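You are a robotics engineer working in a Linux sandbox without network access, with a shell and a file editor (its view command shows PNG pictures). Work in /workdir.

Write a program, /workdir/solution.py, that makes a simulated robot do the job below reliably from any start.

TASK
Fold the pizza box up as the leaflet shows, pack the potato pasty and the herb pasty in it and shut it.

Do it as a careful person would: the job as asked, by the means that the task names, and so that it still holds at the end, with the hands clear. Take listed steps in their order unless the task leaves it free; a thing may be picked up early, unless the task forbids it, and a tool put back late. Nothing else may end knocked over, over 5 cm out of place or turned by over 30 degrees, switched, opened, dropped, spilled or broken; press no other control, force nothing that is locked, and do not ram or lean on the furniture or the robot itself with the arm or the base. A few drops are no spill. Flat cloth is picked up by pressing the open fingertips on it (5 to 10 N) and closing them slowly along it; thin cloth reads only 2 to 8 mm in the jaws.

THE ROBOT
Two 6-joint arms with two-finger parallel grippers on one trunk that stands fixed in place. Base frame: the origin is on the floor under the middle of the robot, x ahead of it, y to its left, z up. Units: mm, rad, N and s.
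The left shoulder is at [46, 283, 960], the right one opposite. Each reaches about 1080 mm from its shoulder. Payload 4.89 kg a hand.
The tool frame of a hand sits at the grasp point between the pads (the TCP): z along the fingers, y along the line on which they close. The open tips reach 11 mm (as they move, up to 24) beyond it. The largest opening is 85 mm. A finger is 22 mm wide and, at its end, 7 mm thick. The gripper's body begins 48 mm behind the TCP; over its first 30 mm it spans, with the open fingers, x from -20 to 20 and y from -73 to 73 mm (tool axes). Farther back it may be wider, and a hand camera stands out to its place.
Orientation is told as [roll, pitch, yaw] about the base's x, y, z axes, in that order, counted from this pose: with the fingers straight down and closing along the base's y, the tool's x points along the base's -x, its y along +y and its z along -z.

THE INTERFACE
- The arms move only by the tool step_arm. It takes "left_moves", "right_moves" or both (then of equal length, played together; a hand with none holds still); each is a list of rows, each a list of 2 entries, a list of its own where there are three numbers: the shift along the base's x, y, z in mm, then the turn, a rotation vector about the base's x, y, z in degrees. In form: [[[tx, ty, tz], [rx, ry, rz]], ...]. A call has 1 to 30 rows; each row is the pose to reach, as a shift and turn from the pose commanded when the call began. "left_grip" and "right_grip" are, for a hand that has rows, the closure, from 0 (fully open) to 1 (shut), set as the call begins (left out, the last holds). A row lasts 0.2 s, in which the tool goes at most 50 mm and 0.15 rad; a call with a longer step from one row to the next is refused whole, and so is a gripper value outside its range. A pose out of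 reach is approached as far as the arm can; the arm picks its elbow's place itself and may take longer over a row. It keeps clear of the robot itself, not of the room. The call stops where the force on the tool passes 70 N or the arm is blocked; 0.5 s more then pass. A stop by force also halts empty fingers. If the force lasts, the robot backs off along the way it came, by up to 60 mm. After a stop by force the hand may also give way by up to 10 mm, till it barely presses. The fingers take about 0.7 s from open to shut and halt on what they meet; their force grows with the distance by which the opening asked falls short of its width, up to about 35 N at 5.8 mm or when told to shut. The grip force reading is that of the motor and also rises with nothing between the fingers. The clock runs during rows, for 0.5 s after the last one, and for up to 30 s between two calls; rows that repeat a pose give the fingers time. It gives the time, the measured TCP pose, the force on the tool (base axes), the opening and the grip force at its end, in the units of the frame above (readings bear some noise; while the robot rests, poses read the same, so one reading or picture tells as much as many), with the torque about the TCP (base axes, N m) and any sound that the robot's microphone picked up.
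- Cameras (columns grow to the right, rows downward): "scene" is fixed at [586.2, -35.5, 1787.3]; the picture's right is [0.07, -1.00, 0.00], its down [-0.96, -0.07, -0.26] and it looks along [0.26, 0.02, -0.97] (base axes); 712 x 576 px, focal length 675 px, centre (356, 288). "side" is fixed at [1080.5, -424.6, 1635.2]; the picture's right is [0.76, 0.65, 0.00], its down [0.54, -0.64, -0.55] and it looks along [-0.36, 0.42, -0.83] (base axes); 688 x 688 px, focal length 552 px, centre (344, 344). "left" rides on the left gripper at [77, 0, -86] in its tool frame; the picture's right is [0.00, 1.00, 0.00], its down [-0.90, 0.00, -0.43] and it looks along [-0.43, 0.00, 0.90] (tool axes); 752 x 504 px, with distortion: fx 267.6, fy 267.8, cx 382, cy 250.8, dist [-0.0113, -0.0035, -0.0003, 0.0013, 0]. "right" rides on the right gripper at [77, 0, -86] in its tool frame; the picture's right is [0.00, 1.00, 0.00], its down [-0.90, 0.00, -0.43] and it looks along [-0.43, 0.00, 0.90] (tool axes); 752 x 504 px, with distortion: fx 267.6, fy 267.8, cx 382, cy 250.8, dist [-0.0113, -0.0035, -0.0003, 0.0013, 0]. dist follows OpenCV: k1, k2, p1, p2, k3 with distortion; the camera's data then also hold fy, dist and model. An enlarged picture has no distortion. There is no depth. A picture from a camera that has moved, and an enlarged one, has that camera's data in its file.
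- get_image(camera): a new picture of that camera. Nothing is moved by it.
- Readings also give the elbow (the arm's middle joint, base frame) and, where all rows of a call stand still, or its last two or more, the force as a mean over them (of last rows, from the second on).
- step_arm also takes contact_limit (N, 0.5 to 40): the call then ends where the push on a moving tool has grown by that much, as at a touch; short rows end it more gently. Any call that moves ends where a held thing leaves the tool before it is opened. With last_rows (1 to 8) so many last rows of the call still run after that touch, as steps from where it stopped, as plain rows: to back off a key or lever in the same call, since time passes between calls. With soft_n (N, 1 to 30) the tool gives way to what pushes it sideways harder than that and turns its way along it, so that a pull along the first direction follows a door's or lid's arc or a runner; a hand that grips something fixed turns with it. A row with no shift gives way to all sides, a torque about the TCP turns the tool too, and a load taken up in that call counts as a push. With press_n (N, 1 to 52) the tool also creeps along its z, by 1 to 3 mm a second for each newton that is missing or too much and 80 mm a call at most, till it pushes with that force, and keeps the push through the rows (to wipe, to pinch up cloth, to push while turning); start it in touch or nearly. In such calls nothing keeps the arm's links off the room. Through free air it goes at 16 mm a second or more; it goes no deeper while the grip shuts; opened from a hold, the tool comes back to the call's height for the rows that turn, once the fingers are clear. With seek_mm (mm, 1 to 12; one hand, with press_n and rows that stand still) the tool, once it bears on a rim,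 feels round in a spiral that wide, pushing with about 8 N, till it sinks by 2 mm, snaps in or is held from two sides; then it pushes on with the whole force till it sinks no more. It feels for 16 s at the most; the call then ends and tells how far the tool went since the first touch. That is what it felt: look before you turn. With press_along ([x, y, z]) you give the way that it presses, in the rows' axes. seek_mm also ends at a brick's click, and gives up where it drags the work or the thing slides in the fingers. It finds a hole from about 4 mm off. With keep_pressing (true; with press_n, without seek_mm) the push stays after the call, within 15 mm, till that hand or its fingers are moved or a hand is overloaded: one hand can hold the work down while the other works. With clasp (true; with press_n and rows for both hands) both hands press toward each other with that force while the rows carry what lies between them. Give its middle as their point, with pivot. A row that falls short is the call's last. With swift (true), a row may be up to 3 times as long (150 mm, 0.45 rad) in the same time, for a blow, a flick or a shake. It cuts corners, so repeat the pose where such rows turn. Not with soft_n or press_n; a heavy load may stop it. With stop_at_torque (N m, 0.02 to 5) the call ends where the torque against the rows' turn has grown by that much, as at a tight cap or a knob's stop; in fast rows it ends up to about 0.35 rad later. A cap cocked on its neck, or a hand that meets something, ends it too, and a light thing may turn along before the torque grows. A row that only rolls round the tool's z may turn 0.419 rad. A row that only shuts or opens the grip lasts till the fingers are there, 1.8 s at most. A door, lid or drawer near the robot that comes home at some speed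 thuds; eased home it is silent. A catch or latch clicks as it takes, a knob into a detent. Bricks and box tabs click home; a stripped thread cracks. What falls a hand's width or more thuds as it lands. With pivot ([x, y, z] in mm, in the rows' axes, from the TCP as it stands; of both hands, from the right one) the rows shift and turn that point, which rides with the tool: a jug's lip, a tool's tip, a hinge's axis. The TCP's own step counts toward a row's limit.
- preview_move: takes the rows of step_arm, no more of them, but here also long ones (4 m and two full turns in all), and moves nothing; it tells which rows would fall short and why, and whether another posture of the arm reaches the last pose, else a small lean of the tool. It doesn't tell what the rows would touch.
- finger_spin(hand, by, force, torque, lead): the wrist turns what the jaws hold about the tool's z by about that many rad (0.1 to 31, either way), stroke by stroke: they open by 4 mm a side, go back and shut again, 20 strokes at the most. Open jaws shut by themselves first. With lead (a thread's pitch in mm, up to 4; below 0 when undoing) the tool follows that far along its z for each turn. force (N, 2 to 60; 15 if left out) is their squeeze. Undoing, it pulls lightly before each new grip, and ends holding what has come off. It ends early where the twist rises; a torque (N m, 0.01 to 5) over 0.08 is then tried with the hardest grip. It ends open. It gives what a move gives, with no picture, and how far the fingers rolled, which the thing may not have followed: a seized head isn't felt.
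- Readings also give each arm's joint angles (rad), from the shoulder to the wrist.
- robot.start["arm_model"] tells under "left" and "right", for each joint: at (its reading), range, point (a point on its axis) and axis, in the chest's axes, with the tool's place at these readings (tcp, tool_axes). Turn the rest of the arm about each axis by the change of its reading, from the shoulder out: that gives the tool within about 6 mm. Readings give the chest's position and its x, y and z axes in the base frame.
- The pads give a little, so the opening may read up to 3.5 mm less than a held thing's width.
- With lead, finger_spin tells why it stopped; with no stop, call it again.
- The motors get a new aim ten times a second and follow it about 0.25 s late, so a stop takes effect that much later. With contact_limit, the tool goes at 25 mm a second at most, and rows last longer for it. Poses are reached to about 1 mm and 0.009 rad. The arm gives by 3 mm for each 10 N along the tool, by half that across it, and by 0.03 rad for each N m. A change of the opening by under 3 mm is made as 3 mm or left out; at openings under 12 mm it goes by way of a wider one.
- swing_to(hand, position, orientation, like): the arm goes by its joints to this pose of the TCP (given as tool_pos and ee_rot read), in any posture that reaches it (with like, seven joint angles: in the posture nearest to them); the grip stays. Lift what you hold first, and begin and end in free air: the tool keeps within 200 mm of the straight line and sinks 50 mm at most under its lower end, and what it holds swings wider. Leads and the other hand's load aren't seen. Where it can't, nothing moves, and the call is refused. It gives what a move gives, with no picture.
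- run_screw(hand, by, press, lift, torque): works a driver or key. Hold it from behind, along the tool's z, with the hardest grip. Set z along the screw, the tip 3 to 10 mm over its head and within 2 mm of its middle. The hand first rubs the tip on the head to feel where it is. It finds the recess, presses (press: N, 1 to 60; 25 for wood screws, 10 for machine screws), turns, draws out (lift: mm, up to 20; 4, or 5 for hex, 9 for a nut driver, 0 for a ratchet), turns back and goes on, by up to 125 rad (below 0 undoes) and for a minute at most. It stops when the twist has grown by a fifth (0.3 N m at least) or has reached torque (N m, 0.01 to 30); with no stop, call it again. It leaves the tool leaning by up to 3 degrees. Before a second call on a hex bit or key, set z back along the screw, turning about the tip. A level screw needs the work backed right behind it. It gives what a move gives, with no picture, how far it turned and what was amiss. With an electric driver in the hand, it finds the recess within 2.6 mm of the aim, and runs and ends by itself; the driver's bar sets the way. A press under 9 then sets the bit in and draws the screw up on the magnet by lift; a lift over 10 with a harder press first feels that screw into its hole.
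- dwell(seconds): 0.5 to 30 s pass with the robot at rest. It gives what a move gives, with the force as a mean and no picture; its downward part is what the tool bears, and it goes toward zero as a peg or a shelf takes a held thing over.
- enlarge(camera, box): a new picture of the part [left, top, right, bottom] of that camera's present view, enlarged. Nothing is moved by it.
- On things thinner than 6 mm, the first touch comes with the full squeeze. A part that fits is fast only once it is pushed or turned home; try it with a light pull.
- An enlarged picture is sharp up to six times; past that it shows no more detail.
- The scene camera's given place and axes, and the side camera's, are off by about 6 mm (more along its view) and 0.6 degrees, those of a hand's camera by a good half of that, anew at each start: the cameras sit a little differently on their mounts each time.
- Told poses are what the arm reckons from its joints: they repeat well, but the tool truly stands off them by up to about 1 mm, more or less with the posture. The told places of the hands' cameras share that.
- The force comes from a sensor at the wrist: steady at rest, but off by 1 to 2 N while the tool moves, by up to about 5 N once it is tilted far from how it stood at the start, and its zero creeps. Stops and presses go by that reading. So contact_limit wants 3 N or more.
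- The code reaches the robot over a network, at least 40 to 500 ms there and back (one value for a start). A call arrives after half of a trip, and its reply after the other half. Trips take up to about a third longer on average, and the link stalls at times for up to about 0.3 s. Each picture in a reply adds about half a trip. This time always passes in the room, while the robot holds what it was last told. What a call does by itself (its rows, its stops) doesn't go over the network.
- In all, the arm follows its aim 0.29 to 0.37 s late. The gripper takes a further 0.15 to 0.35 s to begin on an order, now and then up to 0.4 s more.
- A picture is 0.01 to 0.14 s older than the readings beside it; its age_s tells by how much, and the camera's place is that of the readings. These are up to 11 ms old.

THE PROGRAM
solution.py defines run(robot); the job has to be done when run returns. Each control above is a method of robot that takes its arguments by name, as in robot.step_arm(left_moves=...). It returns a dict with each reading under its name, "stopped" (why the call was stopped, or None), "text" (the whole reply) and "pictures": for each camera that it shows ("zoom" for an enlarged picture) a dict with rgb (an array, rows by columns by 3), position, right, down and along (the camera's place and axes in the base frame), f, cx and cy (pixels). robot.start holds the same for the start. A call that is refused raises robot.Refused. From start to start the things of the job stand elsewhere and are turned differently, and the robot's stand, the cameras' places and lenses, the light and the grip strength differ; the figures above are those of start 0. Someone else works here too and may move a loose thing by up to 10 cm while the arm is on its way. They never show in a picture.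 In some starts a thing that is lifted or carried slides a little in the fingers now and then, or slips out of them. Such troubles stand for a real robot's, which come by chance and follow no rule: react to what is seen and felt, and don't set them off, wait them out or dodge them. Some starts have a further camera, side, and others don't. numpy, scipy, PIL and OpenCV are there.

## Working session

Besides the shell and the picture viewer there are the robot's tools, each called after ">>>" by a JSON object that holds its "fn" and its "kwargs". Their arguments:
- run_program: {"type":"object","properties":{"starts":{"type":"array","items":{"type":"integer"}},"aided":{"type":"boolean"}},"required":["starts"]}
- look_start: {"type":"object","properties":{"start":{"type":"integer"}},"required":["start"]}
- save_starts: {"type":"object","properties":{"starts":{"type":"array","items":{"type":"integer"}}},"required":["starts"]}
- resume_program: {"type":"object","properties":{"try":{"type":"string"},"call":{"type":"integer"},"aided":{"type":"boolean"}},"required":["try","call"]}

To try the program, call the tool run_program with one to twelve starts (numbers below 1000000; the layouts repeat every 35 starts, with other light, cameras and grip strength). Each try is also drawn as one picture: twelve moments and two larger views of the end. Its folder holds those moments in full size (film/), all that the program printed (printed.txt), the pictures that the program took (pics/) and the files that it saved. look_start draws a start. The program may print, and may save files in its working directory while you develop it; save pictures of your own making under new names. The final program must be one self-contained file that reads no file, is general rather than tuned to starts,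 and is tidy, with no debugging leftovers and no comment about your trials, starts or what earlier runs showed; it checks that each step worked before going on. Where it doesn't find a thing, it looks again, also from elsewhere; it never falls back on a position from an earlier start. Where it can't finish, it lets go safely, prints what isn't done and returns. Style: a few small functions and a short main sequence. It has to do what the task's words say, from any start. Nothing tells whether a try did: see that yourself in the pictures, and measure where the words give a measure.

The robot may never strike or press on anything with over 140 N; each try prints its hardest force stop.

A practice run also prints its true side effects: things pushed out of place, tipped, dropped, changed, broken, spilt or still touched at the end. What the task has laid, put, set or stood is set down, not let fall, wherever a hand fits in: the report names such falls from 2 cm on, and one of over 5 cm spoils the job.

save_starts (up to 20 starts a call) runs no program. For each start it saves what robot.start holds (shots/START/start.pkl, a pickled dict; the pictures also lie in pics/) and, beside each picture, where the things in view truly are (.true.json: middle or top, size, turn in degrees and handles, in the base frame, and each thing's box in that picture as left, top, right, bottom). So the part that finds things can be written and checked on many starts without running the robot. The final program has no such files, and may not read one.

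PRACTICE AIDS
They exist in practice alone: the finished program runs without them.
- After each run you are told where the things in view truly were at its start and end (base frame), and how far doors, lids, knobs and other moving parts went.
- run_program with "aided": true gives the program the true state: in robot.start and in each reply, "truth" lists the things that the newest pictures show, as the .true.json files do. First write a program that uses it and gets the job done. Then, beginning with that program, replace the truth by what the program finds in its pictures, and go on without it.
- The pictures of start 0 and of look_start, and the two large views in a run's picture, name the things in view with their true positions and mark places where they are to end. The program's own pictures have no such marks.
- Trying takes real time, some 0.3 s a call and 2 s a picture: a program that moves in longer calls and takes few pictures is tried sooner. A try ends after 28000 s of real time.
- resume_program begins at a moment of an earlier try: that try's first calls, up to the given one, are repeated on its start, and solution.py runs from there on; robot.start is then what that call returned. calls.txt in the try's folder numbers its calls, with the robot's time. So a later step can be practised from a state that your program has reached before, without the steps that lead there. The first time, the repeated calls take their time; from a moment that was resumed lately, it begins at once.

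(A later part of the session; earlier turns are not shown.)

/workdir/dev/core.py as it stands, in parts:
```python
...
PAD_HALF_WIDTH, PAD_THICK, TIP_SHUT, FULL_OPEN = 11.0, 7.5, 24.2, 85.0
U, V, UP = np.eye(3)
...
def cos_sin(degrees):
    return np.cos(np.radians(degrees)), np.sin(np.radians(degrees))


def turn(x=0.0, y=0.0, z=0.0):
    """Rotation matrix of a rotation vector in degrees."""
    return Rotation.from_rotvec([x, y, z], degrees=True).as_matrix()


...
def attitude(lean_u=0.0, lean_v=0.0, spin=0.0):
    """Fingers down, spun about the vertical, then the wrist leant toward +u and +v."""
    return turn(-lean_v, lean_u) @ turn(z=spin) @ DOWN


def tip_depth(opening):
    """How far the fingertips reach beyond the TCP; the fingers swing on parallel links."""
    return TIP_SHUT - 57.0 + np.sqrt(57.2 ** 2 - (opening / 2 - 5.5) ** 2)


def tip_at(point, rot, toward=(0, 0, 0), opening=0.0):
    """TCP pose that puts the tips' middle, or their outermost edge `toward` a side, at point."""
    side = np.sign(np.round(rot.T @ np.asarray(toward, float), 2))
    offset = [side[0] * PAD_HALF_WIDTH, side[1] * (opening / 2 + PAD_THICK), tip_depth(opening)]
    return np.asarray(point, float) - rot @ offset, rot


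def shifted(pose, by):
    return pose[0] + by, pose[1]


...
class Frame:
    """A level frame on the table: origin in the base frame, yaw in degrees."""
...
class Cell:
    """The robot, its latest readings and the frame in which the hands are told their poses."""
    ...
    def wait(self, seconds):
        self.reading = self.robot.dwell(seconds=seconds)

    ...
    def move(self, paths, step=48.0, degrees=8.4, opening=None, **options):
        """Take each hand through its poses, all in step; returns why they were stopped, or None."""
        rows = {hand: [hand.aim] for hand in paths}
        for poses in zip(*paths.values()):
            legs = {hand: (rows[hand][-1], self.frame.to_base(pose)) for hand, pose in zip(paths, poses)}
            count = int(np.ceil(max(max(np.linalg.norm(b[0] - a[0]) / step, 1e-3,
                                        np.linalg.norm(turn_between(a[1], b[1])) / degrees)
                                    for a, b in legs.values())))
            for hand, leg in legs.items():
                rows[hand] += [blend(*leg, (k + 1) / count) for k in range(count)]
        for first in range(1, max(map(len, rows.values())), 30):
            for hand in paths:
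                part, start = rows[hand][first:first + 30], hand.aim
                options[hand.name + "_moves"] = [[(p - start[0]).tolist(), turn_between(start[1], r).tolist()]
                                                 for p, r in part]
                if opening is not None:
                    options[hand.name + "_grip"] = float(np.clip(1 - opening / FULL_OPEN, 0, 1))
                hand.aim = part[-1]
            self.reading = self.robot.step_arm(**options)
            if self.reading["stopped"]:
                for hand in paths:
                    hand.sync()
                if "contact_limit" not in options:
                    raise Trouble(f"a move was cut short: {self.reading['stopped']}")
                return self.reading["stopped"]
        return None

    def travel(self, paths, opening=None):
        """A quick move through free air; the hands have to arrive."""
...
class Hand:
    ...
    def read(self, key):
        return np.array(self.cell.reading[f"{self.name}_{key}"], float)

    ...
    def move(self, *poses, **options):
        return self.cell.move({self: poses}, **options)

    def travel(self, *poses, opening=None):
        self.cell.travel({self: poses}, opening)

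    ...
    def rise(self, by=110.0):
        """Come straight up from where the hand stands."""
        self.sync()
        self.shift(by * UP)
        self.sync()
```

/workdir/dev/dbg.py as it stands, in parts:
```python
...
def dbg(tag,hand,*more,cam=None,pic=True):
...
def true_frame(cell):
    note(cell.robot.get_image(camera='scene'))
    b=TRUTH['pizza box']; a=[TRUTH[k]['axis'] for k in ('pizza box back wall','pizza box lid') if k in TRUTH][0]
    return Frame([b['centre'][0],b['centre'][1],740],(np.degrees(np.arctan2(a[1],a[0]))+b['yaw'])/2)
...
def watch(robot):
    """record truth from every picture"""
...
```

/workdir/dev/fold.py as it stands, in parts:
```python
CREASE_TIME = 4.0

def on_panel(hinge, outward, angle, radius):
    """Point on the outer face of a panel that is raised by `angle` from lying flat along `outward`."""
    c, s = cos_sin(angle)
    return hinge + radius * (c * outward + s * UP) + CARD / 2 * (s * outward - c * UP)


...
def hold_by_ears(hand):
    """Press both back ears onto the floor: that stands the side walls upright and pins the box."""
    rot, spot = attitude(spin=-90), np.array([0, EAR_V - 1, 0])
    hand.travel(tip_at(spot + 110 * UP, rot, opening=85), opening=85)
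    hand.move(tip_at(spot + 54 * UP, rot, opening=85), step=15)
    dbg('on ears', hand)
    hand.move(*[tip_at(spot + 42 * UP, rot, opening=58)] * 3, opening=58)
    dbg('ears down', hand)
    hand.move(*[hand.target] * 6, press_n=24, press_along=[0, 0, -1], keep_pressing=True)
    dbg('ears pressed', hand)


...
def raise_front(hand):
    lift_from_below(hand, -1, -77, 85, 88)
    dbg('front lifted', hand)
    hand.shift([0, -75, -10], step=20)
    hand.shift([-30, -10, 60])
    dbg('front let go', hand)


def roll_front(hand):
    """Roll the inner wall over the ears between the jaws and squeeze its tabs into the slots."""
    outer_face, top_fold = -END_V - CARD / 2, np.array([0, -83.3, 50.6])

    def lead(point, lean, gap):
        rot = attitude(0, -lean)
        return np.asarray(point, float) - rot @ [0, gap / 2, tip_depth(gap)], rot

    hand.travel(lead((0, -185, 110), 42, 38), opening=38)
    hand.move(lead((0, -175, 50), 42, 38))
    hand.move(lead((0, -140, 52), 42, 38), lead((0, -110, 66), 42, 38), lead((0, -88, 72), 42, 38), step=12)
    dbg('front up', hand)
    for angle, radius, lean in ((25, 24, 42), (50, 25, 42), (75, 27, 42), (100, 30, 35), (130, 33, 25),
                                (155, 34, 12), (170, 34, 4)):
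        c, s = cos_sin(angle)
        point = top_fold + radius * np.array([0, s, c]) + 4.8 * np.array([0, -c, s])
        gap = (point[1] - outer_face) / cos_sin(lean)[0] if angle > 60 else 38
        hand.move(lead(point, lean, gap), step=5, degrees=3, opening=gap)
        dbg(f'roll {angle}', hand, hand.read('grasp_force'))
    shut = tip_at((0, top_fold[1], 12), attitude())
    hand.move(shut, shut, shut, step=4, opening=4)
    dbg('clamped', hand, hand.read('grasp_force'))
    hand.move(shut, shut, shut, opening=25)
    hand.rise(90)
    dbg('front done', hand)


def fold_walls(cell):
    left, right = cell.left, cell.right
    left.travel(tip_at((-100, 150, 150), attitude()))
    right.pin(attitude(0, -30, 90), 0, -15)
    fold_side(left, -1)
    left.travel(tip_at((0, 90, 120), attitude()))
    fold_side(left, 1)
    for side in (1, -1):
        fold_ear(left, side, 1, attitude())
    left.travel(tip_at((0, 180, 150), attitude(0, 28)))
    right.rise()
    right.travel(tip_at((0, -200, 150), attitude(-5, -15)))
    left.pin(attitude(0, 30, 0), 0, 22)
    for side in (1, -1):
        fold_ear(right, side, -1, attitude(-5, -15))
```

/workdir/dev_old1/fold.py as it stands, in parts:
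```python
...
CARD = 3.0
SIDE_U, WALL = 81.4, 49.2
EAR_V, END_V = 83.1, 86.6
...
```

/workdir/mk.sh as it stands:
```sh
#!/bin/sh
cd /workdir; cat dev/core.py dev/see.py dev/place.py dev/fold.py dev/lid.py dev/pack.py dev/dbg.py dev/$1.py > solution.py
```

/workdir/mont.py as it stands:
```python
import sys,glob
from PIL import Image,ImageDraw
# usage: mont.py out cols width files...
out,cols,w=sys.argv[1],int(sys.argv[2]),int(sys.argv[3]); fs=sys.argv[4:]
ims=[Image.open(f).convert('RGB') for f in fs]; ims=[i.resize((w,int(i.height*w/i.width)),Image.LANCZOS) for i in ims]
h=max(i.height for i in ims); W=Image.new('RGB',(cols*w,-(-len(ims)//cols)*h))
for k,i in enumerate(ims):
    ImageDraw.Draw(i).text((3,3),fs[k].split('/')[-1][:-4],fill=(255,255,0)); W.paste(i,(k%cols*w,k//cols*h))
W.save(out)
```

View /workdir/pics/m.png

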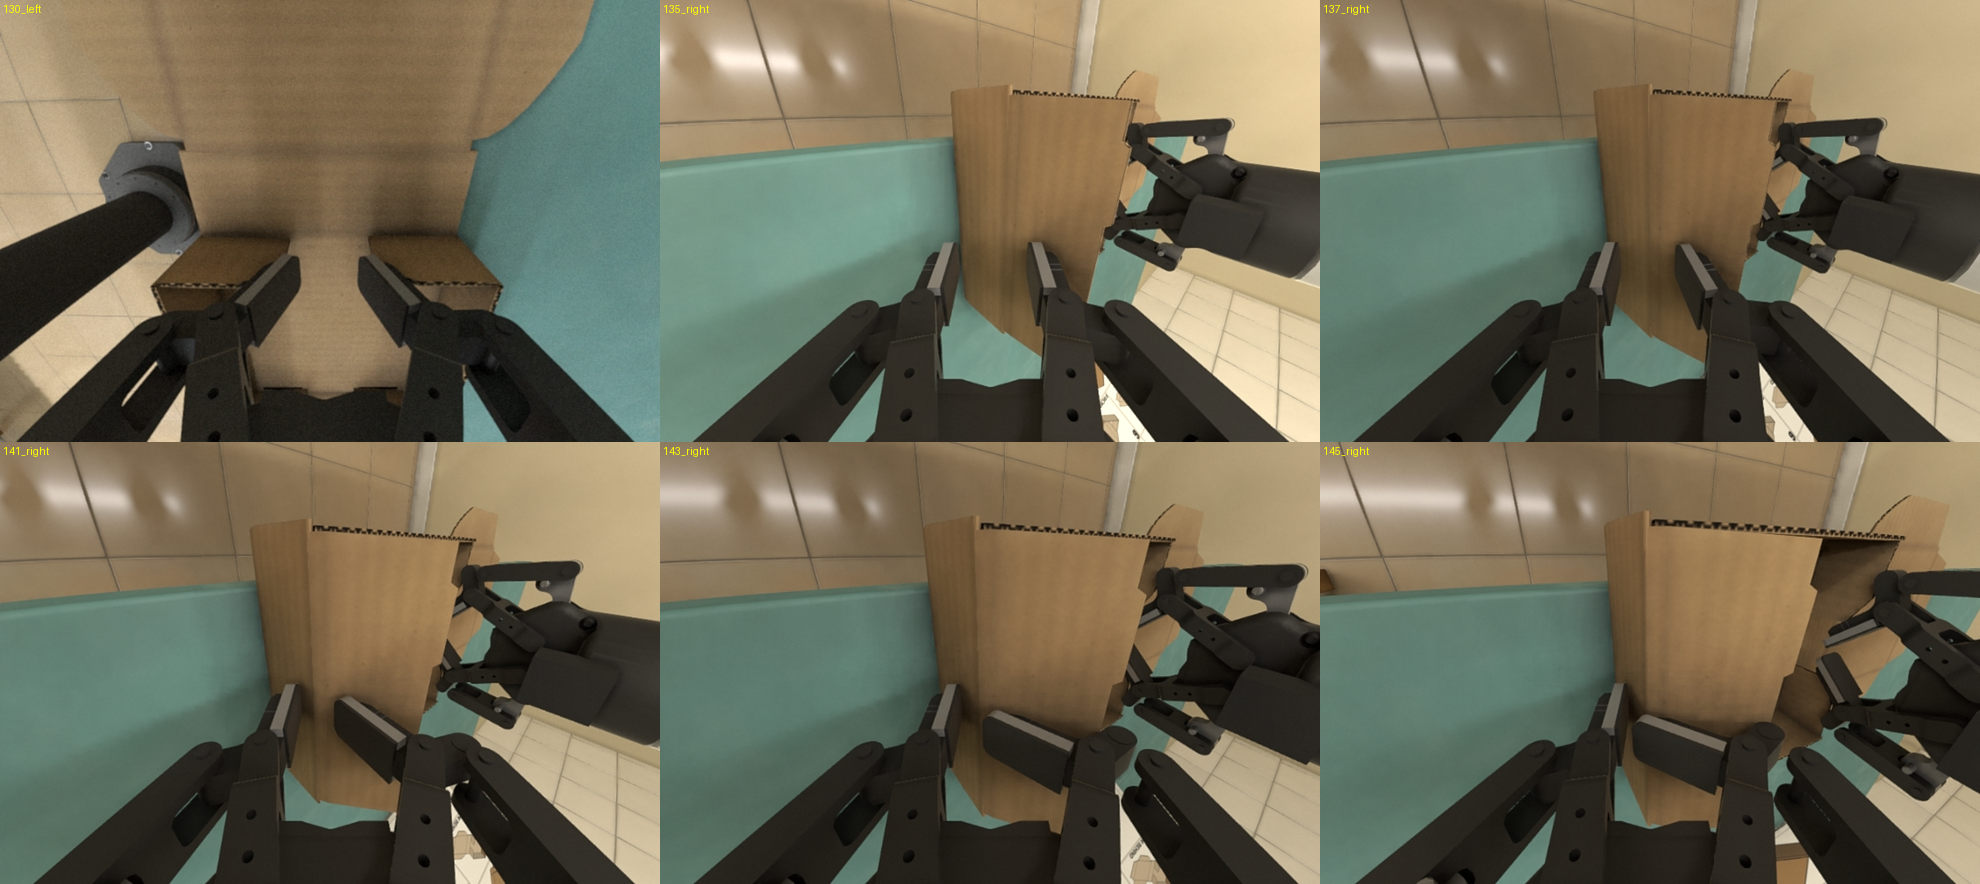

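```bash
cd /workdir
python3 - <<'E'
s=open('dev/core.py').read()
s=s.replace('''                if "contact_limit" not in options:''','''                if "contact_limit" not in options and "left the tool" not in self.reading["stopped"]:''')
open('dev/core.py','w').write(s)
s=open('dev/fold.py').read()
a=s.index('def roll_front'); b=s.index('def fold_walls')
s=s[:a]+'''def on_inner_wall(angle, radius):
    """Point and normal on the inner wall, rolled by `angle` over the top of the upright front wall."""
    c, s = cos_sin(angle)
    normal = np.array([0, -c, s])
    return np.array([0, 3.3 - END_V, WALL + 1.4]) + radius * np.array([0, s, c]) + 4.8 * normal, normal


def push_inner_wall(hand):
    """Stand the front wall up and push the inner wall over the ears with the shut fingers."""
    def at(angle, lean):
        (point, normal), rot = on_inner_wall(angle, 36), attitude(0, -lean)
        return tip_at(point + normal * PAD_THICK * abs(normal @ rot[:, 1]), rot)

    rot = attitude(0, -50)
    hand.travel(tip_at((0, -195, 110), rot), opening=0)
    hand.move(tip_at((0, -190, 50), rot))
    hand.move(tip_at((0, -150, 52), rot), tip_at((0, -120, 74), rot), at(0, 50), step=15)
    dbg('front up', hand)
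    for angles in ((15, 30, 45), (60, 75, 90), (100, 110), (120, 130), (140,)):
        hand.move(*[at(a, np.interp(a, [0, 140], [50, 10])) for a in angles], step=6)
        dbg(f'push {angles[-1]}', hand)
    hand.cell.wait(CREASE_TIME)
    hand.move(at(110, 18), at(80, 27), at(50, 36), shifted(at(50, 36), [0, -40, 50]), step=15)
    dbg('pushed', hand)


def lock_front(hand):
    """Squeeze front and inner wall together between the jaws until the tabs click into the slots."""
    def straddle(lean, height, gap, back=0.0):
        rot = attitude(0, -lean)
        return np.array([0, -END_V - CARD / 2 - back, height]) - rot @ [0, -gap / 2, tip_depth(gap)], rot

    hand.travel(straddle(48, 70, 85, 60), opening=85)
    hand.move(straddle(48, 28, 85, 40), straddle(48, 33, 85), step=12)
    dbg('backed', hand)
    for lean, height, gap in ((46, 33, 70), (43, 32, 56), (38, 29, 46), (30, 22, 42), (20, 16, 38), (12, 14, 30),
                              (6, 14, 22), (2, 14, 15), (0, 14, 4)):
        hand.move(straddle(lean, height, max(gap, 9.6)), step=12, opening=gap)
        dbg(f'clamp {gap}', hand, hand.read('grasp_force'))
    hand.move(*[hand.target] * 2, opening=25)
    dbg('opened', hand)
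    hand.rise(90)
    dbg('front done', hand)


'''+s[b:]
s=s.replace("press_n=24, press_along","press_n=14, press_along")
open('dev/fold.py','w').write(s)
E
cat > dev/t5.py <<'E'
def go(cell):
    L,R=cell.left,cell.right
    hold_by_ears(L)
    push_inner_wall(R)
    lock_front(R)
    L.rise()
    dbg('end',R); dbg('end',L)
def mock_run(robot):
    cell=Cell(robot); cell.frame=true_frame(cell); go(cell)
def main(robot):
    cell=Cell(watch(robot)); cell.frame=Frame([633.6,170.5,740],0.87); cell.edge=579.6
    raise_front(cell.right); cell.left.rise(); go(cell)
E
./mk.sh t5; D=2 python3 dev/mock.py 632 170
```

```text
651 645 hold_by_ears(L)                                      el1.75 lim1.4 s1.0 gap437 low109 7s
651 646 push_inner_wall(R)                                   el1.32 lim1.1 s0.6 gap55 low89 16s
651 647 lock_front(R)                                        el1.22 lim1.1 s0.7 gap55 low86 15s
651 648 L.rise()                                             el1.77 lim1.4 s1.0 gap62 low146 1s
```

>>> {"fn": "resume_program", "kwargs": {"try": "017_start0", "call": 87, "aided": true}}

```text
start 0: the program ran to its end; ended at 232 s after 61 calls; force stops 0; side effects: pastybox front is still touched; pastybox roll is still touched; pastybox inner is still touched; picture: runs/019_start0/film.png
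truly, at the start (base frame, mm): pizza box middle [786.0, 38.0, 741.0], turned 4.0 degrees; potato pasty middle [869.0, -239.0, 763.0], turned -105.0 degrees; pizza box inside top [786.0, 40.0, 743.0], turned 4.0 degrees; herb pasty middle [963.0, -274.0, 763.0], turned -114.0 degrees; pizza box left lid wing middle [673.0, 251.0, 741.0], turned to 0.0 degrees (shut 90.0, open 0.0); pizza box left back ear middle [672.0, 140.0, 741.0], turned to 0.0 degrees (shut 90.0, open 0.0); pizza box lid middle [769.0, 255.0, 741.0], turned to 0.0 degrees (shut 90.0, open 0.0); pizza box back wall middle [778.0, 149.0, 741.0], turned to -0.0 degrees (shut 90.0, open 0.0); pizza box left side middle [680.0, 30.0, 741.0], turned to 0.0 degrees (shut 90.0, open 0.0); pizza box lid flap middle [762.0, 356.0, 741.0], turned to 0.0 degrees (shut 90.0, open 0.0); pizza box left front ear middle [689.0, -82.0, 741.0], turned to -0.0 degrees (shut 90.0, open 0.0); pizza box inner wall middle [799.0, -128.0, 741.0], turned to 0.0 degrees (shut 90.0, open 0.0); pizza box right lid wing middle [865.0, 265.0, 741.0], turned to 0.0 degrees (shut 90.0, open 0.0)
truly, at the end (base frame, mm): pizza box middle [633.0, 177.0, 786.0], turned 1.0 degrees; potato pasty middle [869.0, -239.0, 763.0], turned -105.0 degrees; pizza box inside top [633.0, 179.0, 787.0], turned 1.0 degrees; herb pasty middle [963.0, -274.0, 763.0], turned -114.0 degrees; pizza box inner wall middle [634.0, 89.0, 866.0], turned to 75.1 degrees (shut 90.0, open 0.0); pizza box wall top middle [634.0, 66.0, 856.0], turned to 32.6 degrees (shut 90.0, open 0.0); pizza box front wall middle [634.0, 80.0, 833.0], turned to 38.1 degrees (shut 90.0, open 0.0); pizza box right front ear middle [691.0, 108.0, 839.0], turned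 to 92.5 degrees (shut 90.0, open 0.0); pizza box left front ear middle [576.0, 105.0, 840.0], turned to 88.4 degrees (shut 90.0, open 0.0); pizza box left back ear middle [573.0, 263.0, 790.0], turned to 93.3 degrees (shut 90.0, open 0.0); pizza box right back ear middle [691.0, 265.0, 789.0], turned to 90.1 degrees (shut 90.0, open 0.0); pizza box back wall middle [632.0, 284.0, 757.0], turned to 10.6 degrees (shut 90.0, open 0.0); pizza box right side middle [719.0, 185.0, 810.0], turned to 79.4 degrees (shut 90.0, open 0.0); pizza box left side middle [547.0, 183.0, 809.0], turned to 78.5 degrees (shut 90.0, open 0.0); pizza box lid middle [631.0, 389.0, 749.0], turned to 3.3 degrees (shut 90.0, open 0.0); pizza box left lid wing middle [535.0, 392.0, 749.0], turned to 0.2 degrees (shut 90.0, open 0.0)
truly, parts that move: pizza box left lid wing turns from 90 (shut) to 0 (open) degrees: 0 at the start, 0 to 0.2 on the way, 0.2 at the end; pizza box left back ear turns from 90 (shut) to 0 (open) degrees: 0 at the start, 0 to 120.8 on the way, 93.3 at the end; pizza box lid turns from 90 (shut) to 0 (open) degrees: 0 at the start, -0.1 to 3.3 on the way, 3.3 at the end; pizza box back wall turns from 90 (shut) to 0 (open) degrees: -0 at the start, -0 to 24.2 on the way, 10.6 at the end; pizza box left side turns from 90 (shut) to 0 (open) degrees: 0 at the start, 0 to 92 on the way, 78.5 at the end; pizza box lid flap turns from 90 (shut) to 0 (open) degrees: 0 at the start, 0 to 0 on the way, 0 at the end; pizza box left front ear turns from 90 (shut) to 0 (open) degrees: -0 at the start, -0 to 111.9 on the way, 88.4 at the end; pizza box inner wall turns from 90 (shut) to 0 (open) degrees: 0 at the start, 0 to 101.5 on the way, 75.1 at the end
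99 F=91 T=62 I=12
200s push 110: e=[-0.8  0.8  5.2] F=[-1.8 -1.1  8.5] w=0.0 box [ 0 12  1] 1 Ls=92 Rs=92 Lfe=92 Rfe=92 Lbe=101 Rbe=99 F=90 T=73 I=23
201s push 130: e=[-0.6  1.5  5.3] F=[-0.3  1.   9.3] w=0.0 box [ 0 12  1] 1 Ls=92 Rs=92 Lfe=92 Rfe=92 Lbe=101 Rbe=99 F=89 T=97 I=30
202s push 140: e=[-0.7  2.9  8.1] F=[-1.2  4.1 14.1] w=0.0 box [ 0 12  1] 1 Ls=92 Rs=92 Lfe=91 Rfe=92 Lbe=101 Rbe=99 F=89 T=98 I=38
210s pushed: e=[-1.1  0.6  1. ] F=[0.5 1.4 0.2] w=0.0 box [ 0 12  1] 1 Ls=92 Rs=92 Lfe=90 Rfe=90 Lbe=101 Rbe=99 F=51 T=57 I=21
214s backed: e=[-0.6  0.1  0.5] F=[ 1.1 -0.8 -0.8] w=85.3 box [ 0 12  1] 1 Ls=92 Rs=92 Lfe=90 Rfe=90 Lbe=101 Rbe=99 F=69 T=57 I=21
216s clamp 70: e=[-0.9  0.1  0.8] F=[ 0.9  1.1 -0.9] w=70.3 box [ 0 12  2] 0 Ls=92 Rs=92 Lfe=90 Rfe=90 Lbe=102 Rbe=99 F=68 T=57 I=21 0.4
217s clamp 56: e=[-1.1  0.1  1. ] F=[0.5 1.2 0.2] w=56.1 box [-1 20  3] 0 tilt1 Ls=92 Rs=92 Lfe=90 Rfe=90 Lbe=110 Rbe=107 F=54 T=68 I=25 B=1 1.0
219s clamp 46: e=[-1.2  0.3  0.9] F=[-0.2  0.9 -0.1] w=53.1 box [-1 22  2] 0 tilt1 Ls=92 Rs=92 Lfe=90 Rfe=90 Lbe=112 Rbe=109 F=47 T=54 I=51 31.2
221s clamp 42: e=[-0.8  0.6  0.7] F=[ 1.3  0.6 -0.5] w=47.7 box [ 0 28  2] 0 Ls=92 Rs=92 Lfe=90 Rfe=90 Lbe=119 Rbe=116 F=40 T=24 I=101 28.2
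223s clamp 38: e=[-0.5  2.2  6.5] F=[-1.1  3.5 12.6] w=47.7 box [ 0 30  1] 1 Ls=92 Rs=92 Lfe=108 Rfe=105 Lbe=121 Rbe=118 F=42 T=24 I=102 34.9
224s clamp 30: e=[-0.4  4.   7.4] F=[-1.2  6.4 11.5] w=48.1 box [ 0 30  1] 1 Ls=92 Rs=92 Lfe=110 Rfe=109 Lbe=121 Rbe=117 F=42 T=30 I=96 34.9
225s clamp 22: e=[-0.5  5.2  8.3] F=[ 0.4  9.9 14.5] w=48.1 box [-1 29  1] 1 Ls=92 Rs=92 Lfe=112 Rfe=111 Lbe=120 Rbe=117 F=41 T=35 I=91 34.3
226s clamp 15: e=[-0.4  5.3  8.9] F=[ 0.6 10.4 12.8] w=47.7 box [-1 28  1] 1 Ls=92 Rs=92 Lfe=109 Rfe=108 Lbe=119 Rbe=116 F=40 T=41 I=86 33.9
227s clamp 4: e=[-0.6  3.9  7.9] F=[ 0.3  8.1 11.4] w=46.8 box [-1 27  1] 1 Ls=92 Rs=92 Lfe=88 Rfe=93 Lbe=119 Rbe=116 F=35 T=47 I=80 31.0
229s opened: e=[-0.8  4.   7.6] F=[-0.3  1.1  0.1] w=46.4 box [-1 27  2] 1 Ls=92 Rs=92 Lfe=88 Rfe=92 Lbe=119 Rbe=116 F=35 T=49 I=79
230s front done: e=[0. 0. 0.] F=[-2.2  0.7 -1.3] w=46.4 box [-3  4 37] 1 tilt24 Ls=89 Rs=88 Lfe=88 Rfe=92 Lbe=103 Rbe=100 F=30 T=34 I=75 B=24
232s end: e=[ 1.1 -0.1  0.5] F=[ 0.4 -0.7 -1.1] w=46.4 box [-1  7 46] 0 tilt18 Ls=78 Rs=79 Lfe=88 Rfe=92 Lbe=93 Rbe=90 F=38 T=33 I=75 B=11 lid=3
232s end: e=[0. 0. 0.] F=[-0.  -0.1 -0.1] w=58.4 box [-1  7 46] 0 tilt17 Ls=78 Rs=79 Lfe=88 Rfe=92 Lbe=93 Rbe=90 F=38 T=33 I=75 B=11 lid=3
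```

```bash
cd /workdir; head -10 runs/019_start0/printed.txt | cut -c1-190; cd runs/019_start0/pics; ls *.png | tr '\n' ' '; python3 /workdir/mont.py /workdir/pics/m.png 4 480 $(ls *.png | sed -n '5p;7,8p;10,16p' ) 
```

```text
176s front lifted: e=[-0.1 -0.2  0.4] F=[-0.  -0.5 -0.2] w=0.0 box [0 0 1] 0 Ls=73 Rs=75 Lfe=92 Rfe=92 Lbe=94 Rbe=90 F=86 T=6 I=5
178s front let go: e=[-0.2 -0.6 -0.8] F=[-0.2  1.5  0.4] w=0.0 box [0 0 1] 0 Ls=73 Rs=75 Lfe=92 Rfe=92 Lbe=94 Rbe=90 F=41 T=1 I=1
184s on ears: e=[0.5 0.8 0.3] F=[ 0.2 -0.2  1.4] w=85.3 box [-1  1  2] 0 Ls=73 Rs=75 Lfe=92 Rfe=92 Lbe=94 Rbe=90 T=1 I=1
185s ears down: e=[0.4 0.9 1. ] F=[0.1 0.4 3. ] w=58.0 box [-1  1  1] 0 Ls=88 Rs=88 Lfe=92 Rfe=92 Lbe=93 Rbe=90 T=1 I=1
187s ears pressed: e=[ 0.8  0.4 -4.5] F=[-0.2  0.5 11.2] w=60.5 box [-1  1  1] 0 Ls=92 Rs=92 Lfe=92 Rfe=92 Lbe=93 Rbe=91 T=1 I=1
194s front up: e=[-0.8  0.4  0.5] F=[ 1.6 -0.5 -0.9] w=0.0 box [-1  1  6] 0 tilt3 Ls=92 Rs=92 Lfe=92 Rfe=92 Lbe=95 Rbe=92 F=83 T=3 I=2 B=3
196s push 45: e=[-1.  -1.5  2.1] F=[ 0.3 -4.1  2.2] w=0.0 box [-1  2  7] 0 tilt3 Ls=92 Rs=92 Lfe=92 Rfe=92 Lbe=94 Rbe=92 F=91 T=30 I=12 B=3
198s push 90: e=[-0.8  0.8  3.2] F=[-0.1  0.3  5.1] w=0.0 box [ 0 12  1] 1 Ls=92 Rs=92 Lfe=92 Rfe=92 Lbe=101 Rbe=99 F=91 T=62 I=12
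200s push 110: e=[-0.8  0.8  5.2] F=[-1.8 -1.1  8.5] w=0.0 box [ 0 12  1] 1 Ls=92 Rs=92 Lfe=92 Rfe=92 Lbe=101 Rbe=99 F=90 T=73 I=23
201s push 130: e=[-0.6  1.5  5.3] F=[-0.3  1.   9.3] w=0.0 box [ 0 12  1] 1 Ls=92 Rs=92 Lfe=92 Rfe=92 Lbe=101 Rbe=99 F=89 T=97 I=30
119_right.png 122_right.png 126_left.png 129_left.png 131_left.png 135_right.png 138_right.png 140_right.png 142_right.png 144_right.png 146_right.png 150_right.png 153_right.png 155_right.png 157_right.png 160_right.png 162_right.png 164_right.png 166_right.png 168_right.png 170_right.png 172_right.png 174_right.png 176_right.png 179_right.png 180_left.png 
```

View /workdir/pics/m.png

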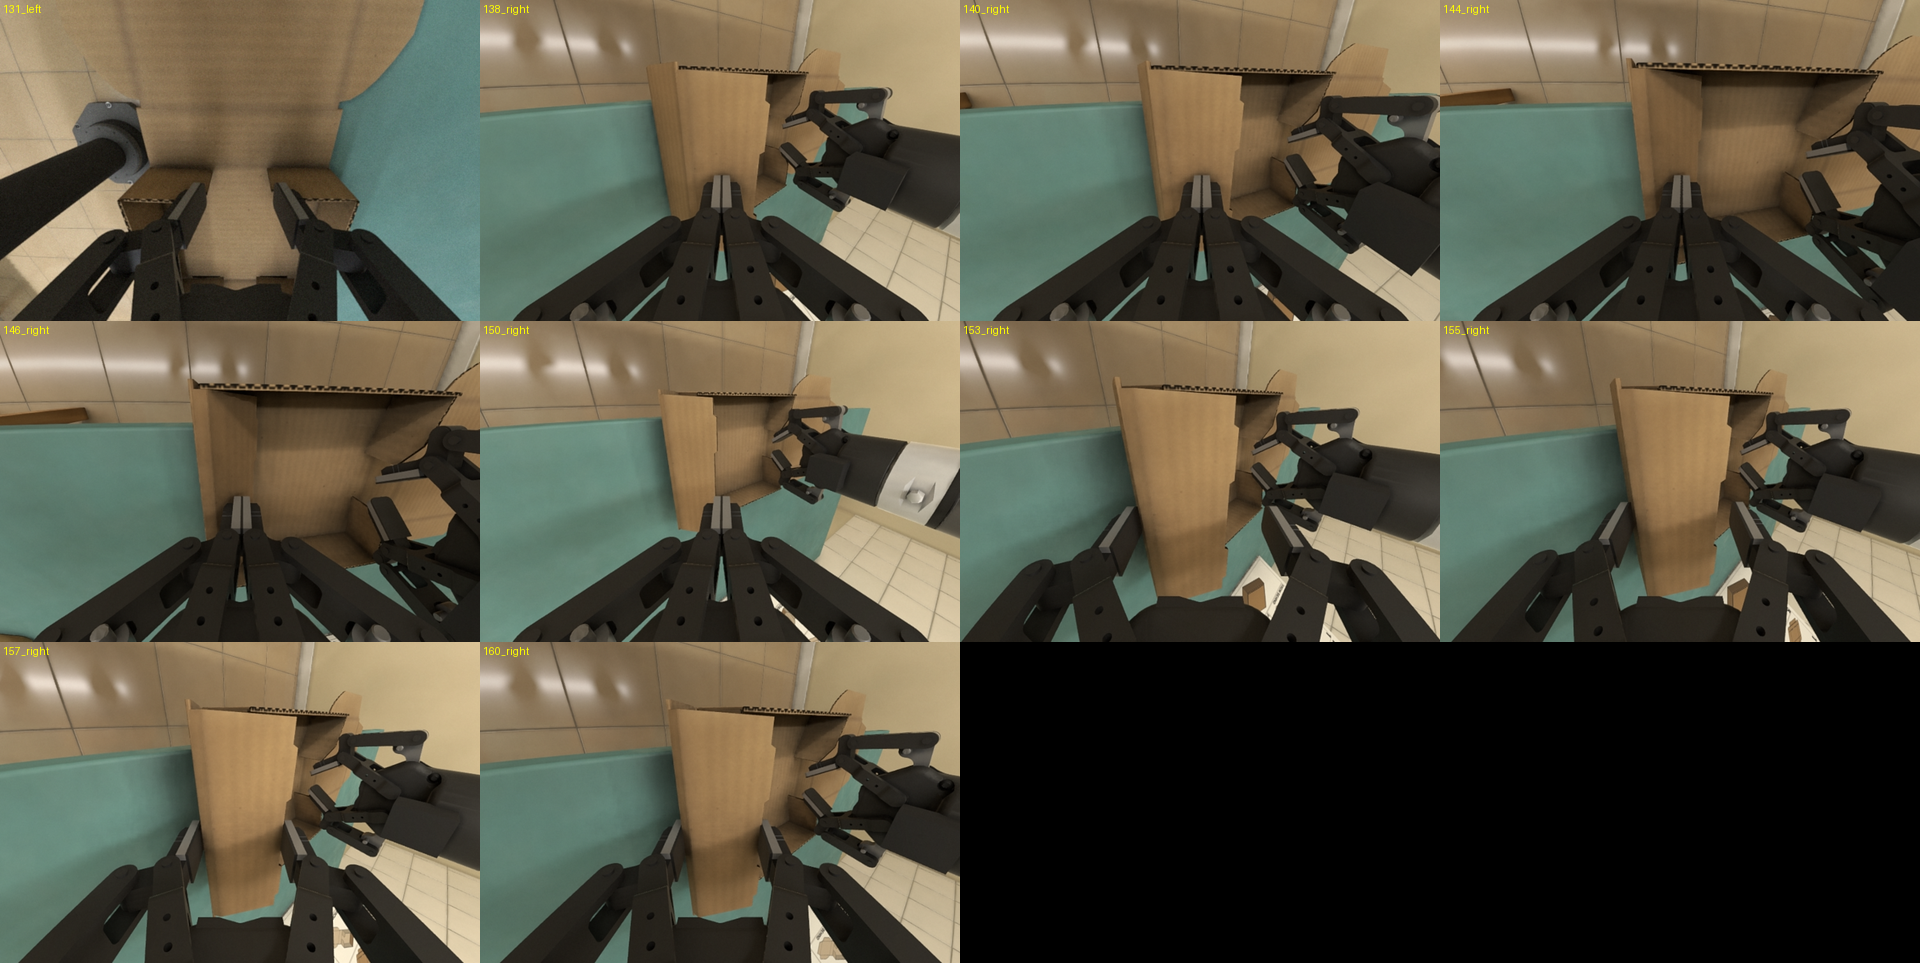

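```bash
cd /workdir
python3 - <<'E'
s=open('dev/fold.py').read()
a=s.index('def on_inner_wall'); b=s.index('def fold_walls')
s=s[:a]+'''def on_inner_wall(angle, radius):
    """Point and normal on the inner wall, rolled by `angle` over the top of the upright front wall."""
    (c, s), (strip_c, strip_s) = cos_sin(angle), cos_sin(min(0.75 * angle, 95))
    normal, crease = np.array([0, -c, s]), np.array([0, STRIP * strip_s - END_V, WALL + 1.4 + STRIP * strip_c])
    return crease + radius * np.array([0, s, c]) + CARD / 2 * normal, normal


def push_inner_wall(hand):
    """Stand the front wall up and push the inner wall over the ears with the shut fingers."""
    rot, hinge = attitude(0, -8), np.array([0, -END_V, CARD / 2])

    def over(angle):
        point, normal = on_inner_wall(angle, np.interp(angle, [0, 80, 84, 150], [37, 35, 20, 21]) + 5 * (angle > 82))
        return tip_at(point, rot, -normal)

    up = [tip_at(on_panel(hinge, -V, a, FRONT) - np.interp(a, [40, 90], [7, 11]) * UP, rot, V)
          for a in np.linspace(25, 90, 9)]
    hand.travel(shifted(up[0], 80 * UP), opening=0)
    hand.move(up[0])
    hand.move(*up[1:], step=15)
    dbg('front up', hand)
    for angles in ((10, 20, 30, 40), (50, 60, 70, 80), (90, 100, 110), (120, 130), (140, 150)):
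        hand.move(*map(over, angles), step=8)
        dbg(f'push {angles[-1]}', hand)
    hand.cell.wait(CREASE_TIME)
    hand.move(*map(over, (120, 90, 60)), shifted(over(60), [0, -30, 50]), step=15)
    dbg('pushed', hand)


def lock_front(hand):
    """Squeeze front and inner wall together between the jaws until the tabs click into the slots."""
    face = -END_V - CARD / 2

    def straddle(lean, height, gap, back=0.0):
        rot = attitude(0, -lean)
        return np.array([0, face - back, height]) - rot @ [0, -gap / 2, tip_depth(gap)], rot

    hand.travel(straddle(48, 75, 85, 60), opening=85)
    hand.move(straddle(48, 34, 85, 45), straddle(48, 32, 85), straddle(48, 32, 85, -NUDGE), step=10)
    dbg('backed', hand)
    hand.cell.frame = Frame(hand.cell.frame.point(NUDGE * V), hand.cell.frame.yaw)
    hand.move(straddle(47, 32, 66), step=15, opening=66)
    for angle, lean in ((70, 45), (90, 40), (110, 33), (130, 25), (148, 16), (160, 8), (170, 2)):
        point, (c, s) = on_inner_wall(angle, 30)[0], cos_sin(lean)
        gap = (point[1] - face) / c
        hand.move(straddle(lean, point[2] - gap * s, gap), step=15, opening=gap)
        dbg(f'clamp {angle}', hand, round(gap), hand.read('grasp_force'))
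    hand.move(*[straddle(0, 16, 9.6)] * 3, opening=0)
    dbg('shut', hand, hand.read('grasp_force'))
    hand.move(*[hand.target] * 2, opening=float(hand.read('gripper_width')) + 20)
    dbg('opened', hand)
    hand.rise(90)
    dbg('front done', hand)


'''+s[b:]
s=s.replace("CREASE_TIME = 4.0","CREASE_TIME, NUDGE = 4.0, 4.0\nSTRIP, FRONT = 6.6, 104.2")
open('dev/fold.py','w').write(s)
E
./mk.sh t5; D=2 python3 dev/mock.py 632 170
```

```text
662 656 hold_by_ears(L)                                      el1.75 lim1.4 s1.0 gap437 low109 7s
662 657 push_inner_wall(R)                                   el1.27 lim1.1 s1.0 gap43 low101 15s
662 658 lock_front(R)                                        el1.21 lim1.1 s0.7 gap51 low86 16s
662 659 L.rise()                                             el1.77 lim1.4 s1.0 gap58 low146 1s
```

>>> {"fn": "resume_program", "kwargs": {"try": "017_start0", "call": 87, "aided": true}}

```text
start 0: the program ran to its end; ended at 232 s after 60 calls; force stops 0; side effects: none; picture: runs/020_start0/film.png
truly, at the start (base frame, mm): pizza box middle [786.0, 38.0, 741.0], turned 4.0 degrees; potato pasty middle [869.0, -239.0, 763.0], turned -105.0 degrees; pizza box inside top [786.0, 40.0, 743.0], turned 4.0 degrees; herb pasty middle [963.0, -274.0, 763.0], turned -114.0 degrees; pizza box left lid wing middle [673.0, 251.0, 741.0], turned to 0.0 degrees (shut 90.0, open 0.0); pizza box left back ear middle [672.0, 140.0, 741.0], turned to 0.0 degrees (shut 90.0, open 0.0); pizza box lid middle [769.0, 255.0, 741.0], turned to 0.0 degrees (shut 90.0, open 0.0); pizza box back wall middle [778.0, 149.0, 741.0], turned to -0.0 degrees (shut 90.0, open 0.0); pizza box left side middle [680.0, 30.0, 741.0], turned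 to 0.0 degrees (shut 90.0, open 0.0); pizza box lid flap middle [762.0, 356.0, 741.0], turned to 0.0 degrees (shut 90.0, open 0.0); pizza box left front ear middle [689.0, -82.0, 741.0], turned to -0.0 degrees (shut 90.0, open 0.0); pizza box inner wall middle [799.0, -128.0, 741.0], turned to 0.0 degrees (shut 90.0, open 0.0); pizza box right lid wing middle [865.0, 265.0, 741.0], turned to 0.0 degrees (shut 90.0, open 0.0)
truly, at the end (base frame, mm): pizza box middle [633.0, 192.0, 742.0], turned 0.0 degrees; potato pasty middle [869.0, -239.0, 763.0], turned -105.0 degrees; pizza box inside top [633.0, 194.0, 743.0], turned 0.0 degrees; herb pasty middle [963.0, -274.0, 763.0], turned -114.0 degrees; pizza box inner wall middle [634.0, 91.0, 798.0], turned to 57.5 degrees (shut 90.0, open 0.0); pizza box wall top middle [634.0, 72.0, 780.0], turned to 40.1 degrees (shut 90.0, open 0.0); pizza box front wall middle [634.0, 89.0, 759.0], turned to 46.3 degrees (shut 90.0, open 0.0); pizza box right front ear middle [691.0, 110.0, 771.0], turned to 90.7 degrees (shut 90.0, open 0.0); pizza box left front ear middle [576.0, 110.0, 771.0], turned to 91.8 degrees (shut 90.0, open 0.0); pizza box right back ear middle [691.0, 276.0, 771.0], turned to 90.6 degrees (shut 90.0, open 0.0); pizza box left back ear middle [573.0, 273.0, 771.0], turned to 93.8 degrees (shut 90.0, open 0.0); pizza box right side middle [719.0, 193.0, 766.0], turned to 79.5 degrees (shut 90.0, open 0.0); pizza box left side middle [547.0, 192.0, 766.0], turned to 78.6 degrees (shut 90.0, open 0.0); pizza box back wall middle [632.0, 304.0, 742.0], turned to 0.0 degrees (shut 90.0, open 0.0); pizza box lid middle [631.0, 410.0, 741.0], turned to -0.0 degrees (shut 90.0, open 0.0); pizza box right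 lid wing middle [727.0, 414.0, 742.0], turned to 0.1 degrees (shut 90.0, open 0.0)
truly, parts that move: pizza box left lid wing turns from 90 (shut) to 0 (open) degrees: 0 at the start, 0 to 0.2 on the way, 0.2 at the end; pizza box left back ear turns from 90 (shut) to 0 (open) degrees: 0 at the start, 0 to 116.8 on the way, 93.8 at the end; pizza box lid turns from 90 (shut) to 0 (open) degrees: 0 at the start, 0 to 0 on the way, -0 at the end; pizza box back wall turns from 90 (shut) to 0 (open) degrees: -0 at the start, -0 to 2.5 on the way, 0 at the end; pizza box left side turns from 90 (shut) to 0 (open) degrees: 0 at the start, 0 to 91.9 on the way, 78.6 at the end; pizza box lid flap turns from 90 (shut) to 0 (open) degrees: 0 at the start, 0 to 0 on the way, 0 at the end; pizza box left front ear turns from 90 (shut) to 0 (open) degrees: -0 at the start, -0 to 102.3 on the way, 91.8 at the end; pizza box inner wall turns from 90 (shut) to 0 (open) degrees: 0 at the start, 0 to 105.5 on the way, 57.5 at the end
=[ 0.3 -1.9  3.3] w=0.0 box [-1  2  1] 0 Ls=92 Rs=91 Lfe=92 Rfe=92 Lbe=94 Rbe=91 F=91 T=21 I=13
198s push 80: e=[-0.9  0.6  1.1] F=[0.5 0.2 4.7] w=0.0 box [-1  2  1] 0 Ls=92 Rs=91 Lfe=92 Rfe=92 Lbe=94 Rbe=91 F=91 T=63 I=13
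199s push 110: e=[-0.4  0.3  1. ] F=[ 0.8 -1.7  4.7] w=0.0 box [-1  2  1] 0 Ls=92 Rs=91 Lfe=92 Rfe=92 Lbe=94 Rbe=91 F=91 T=92 I=10
200s push 130: e=[-0.5  1.6  2.3] F=[0.8 2.3 6.9] w=0.0 box [-1  2  1] 0 Ls=92 Rs=91 Lfe=92 Rfe=92 Lbe=94 Rbe=91 F=91 T=99 I=20
202s push 150: e=[-0.5  2.6  3.2] F=[0.8 5.1 8.4] w=0.0 box [-1  1  1] 0 Ls=92 Rs=92 Lfe=91 Rfe=92 Lbe=93 Rbe=90 F=90 T=99 I=42
209s pushed: e=[-0.  -0.3 -0.9] F=[-0.2  0.5 -0.1] w=0.0 box [-1  1  1] 0 Ls=92 Rs=92 Lfe=90 Rfe=90 Lbe=93 Rbe=90 F=52 T=57 I=22
213s backed: e=[-0.7 -0.3 -0.5] F=[ 1.3 -0.5 -1. ] w=85.3 box [ 0 13  1] 0 Ls=92 Rs=92 Lfe=90 Rfe=90 Lbe=103 Rbe=100 F=72 T=57 I=22
217s clamp 70: e=[-0.7 -0.  -1.2] F=[ 0.5  0.8 -0.3] w=53.1 box [-1 21  5] 0 tilt3 Ls=92 Rs=92 Lfe=90 Rfe=90 Lbe=115 Rbe=113 F=41 T=73 I=36 B=2 49 16.9
218s clamp 90: e=[-0.5 -0.4 -0.3] F=[0.9 1.8 0.8] w=52.7 box [ 0 21  1] 0 Ls=92 Rs=92 Lfe=90 Rfe=90 Lbe=114 Rbe=112 F=45 T=74 I=39 49 15.4
220s clamp 110: e=[-0.2  0.4  2.5] F=[0.7 3.  7.1] w=48.1 box [ 0 24  1] 0 Ls=92 Rs=92 Lfe=88 Rfe=91 Lbe=117 Rbe=115 F=45 T=37 I=88 44 18.7
222s clamp 130: e=[0.5 2.5 6.1] F=[-0.7  7.  11. ] w=46.8 box [ 0 23  1] 0 Ls=92 Rs=92 Lfe=93 Rfe=91 Lbe=116 Rbe=114 F=48 T=18 I=106 35 29.3
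223s clamp 148: e=[0.4 2.4 4.6] F=[1.5 5.4 8.1] w=47.7 box [ 0 21  1] 0 Ls=92 Rs=92 Lfe=97 Rfe=91 Lbe=113 Rbe=111 F=48 T=20 I=103 26 33.0
224s clamp 160: e=[-0.2  1.1  2.9] F=[1.9 3.2 3.4] w=48.1 box [ 0 19  2] 0 Ls=92 Rs=92 Lfe=101 Rfe=91 Lbe=111 Rbe=109 F=48 T=27 I=97 20 34.4
225s clamp 170: e=[0.6 1.2 4.9] F=[2.  0.6 9.1] w=48.1 box [ 0 19  1] 0 Ls=92 Rs=92 Lfe=102 Rfe=91 Lbe=111 Rbe=109 F=48 T=32 I=92 15 33.9
226s shut: e=[0.7 3.  8.3] F=[-0.9  5.1 15. ] w=48.1 box [ 0 18  1] 1 Ls=92 Rs=92 Lfe=102 Rfe=91 Lbe=111 Rbe=109 F=47 T=36 I=88 33.5
229s opened: e=[0.7 2.8 8.4] F=[ 0.9 -0.5  0.3] w=68.5 box [ 0 18  1] 0 Ls=92 Rs=92 Lfe=93 Rfe=91 Lbe=110 Rbe=109 F=46 T=40 I=58
230s front done: e=[0. 0. 0.] F=[-0.7 -0.9  0.4] w=68.5 box [ 0 18  1] 0 Ls=92 Rs=92 Lfe=92 Rfe=91 Lbe=110 Rbe=109 F=46 T=40 I=58
232s end: e=[ 0.   0.1 -0.5] F=[-0.3 -1.1  0.1] w=68.5 box [ 0 18  2] 0 Ls=79 Rs=80 Lfe=92 Rfe=91 Lbe=94 Rbe=91 F=46 T=40 I=58
232s end: e=[0. 0. 0.] F=[-0.4 -0.5 -0.2] w=56.7 box [ 0 18  2] 0 Ls=79 Rs=80 Lfe=92 Rfe=91 Lbe=94 Rbe=91 F=46 T=40 I=58
```

```bash
cd /workdir
python3 - <<'E'
s=open('dev/fold.py').read()
a=s.index('def on_inner_wall'); b=s.index('def push_inner_wall')
s=s[:a]+'''def on_inner_wall(angle, radius, front=90.0):
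    """Point and normal on the inner wall, rolled by `angle` over the top of the raised front wall."""
    def along(degrees):
        return turn(-degrees) @ -V

    crease = np.array([0, -END_V, CARD / 2]) + WALL * along(front) + STRIP * along(front + min(0.75 * angle, 95))
    normal = along(front + angle - 90)
    return crease + radius * along(front + angle) + CARD / 2 * normal, normal


'''+s[b:]
a=s.index('def lock_front'); b=s.index('def fold_walls')
s=s[:a]+'''def lock_front(hand):
    """Squeeze front and inner wall together between the jaws until the tabs click into the slots."""
    def lead(point, lean, gap):
        rot = attitude(0, -lean)
        return point - rot @ [0, gap / 2, tip_depth(gap)], rot

    path = [lead(on_inner_wall(angle, 30, front)[0], lean, 48)
            for front, angle, lean in ((46, 66, 56), (54, 78, 54), (66, 84, 50), (78, 90, 44), (90, 98, 38))]
    hand.travel(shifted(path[0], [0, -35, 45]), opening=48)
    hand.move(path[0], step=20)
    for k in (1, 2, 3, 4):
        hand.move(path[k], step=8)
        dbg(f'lead {k}', hand, hand.cell.left.force)
    for angle, lean in ((115, 31), (132, 24), (148, 16), (160, 8), (170, 2)):
        point = on_inner_wall(angle, 30)[0]
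        gap = (point[1] + END_V + CARD / 2) / cos_sin(lean)[0]
        hand.move(lead(point, lean, gap), step=15, opening=gap)
        dbg(f'clamp {angle}', hand, round(gap), hand.read('grasp_force'))
    hand.move(*[tip_at((0, 3.3 - END_V, 18), attitude())] * 3, opening=0)
    dbg('shut', hand, hand.read('grasp_force'))
    hand.move(*[hand.target] * 2, opening=float(hand.read('gripper_width')) + 20)
    dbg('opened', hand)
    hand.rise(90)
    dbg('front done', hand)


'''+s[b:]
s=s.replace("CREASE_TIME, NUDGE = 4.0, 4.0","CREASE_TIME = 4.0")
s=s.replace("""    for angles in ((10, 20, 30, 40), (50, 60, 70, 80), (90, 100, 110), (120, 130), (140, 150)):
        hand.move(*map(over, angles), step=8)
        dbg(f'push {angles[-1]}', hand)
""","""    hand.move(*map(over, range(10, 151, 10)), step=8)
    dbg('push', hand)
""")
open('dev/fold.py','w').write(s)
E
./mk.sh t5; D=2 python3 dev/mock.py 632 170
```

```text
664 658 hold_by_ears(L)                                      el1.75 lim1.4 s1.0 gap437 low109 7s
664 659 push_inner_wall(R)                                   el1.27 lim1.1 s1.0 gap43 low101 12s
664 660 lock_front(R)                                        el1.22 lim1.1 s0.6 gap55 low82 17s
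664 661 L.rise()                                             el1.77 lim1.4 s1.0 gap61 low146 1s
```

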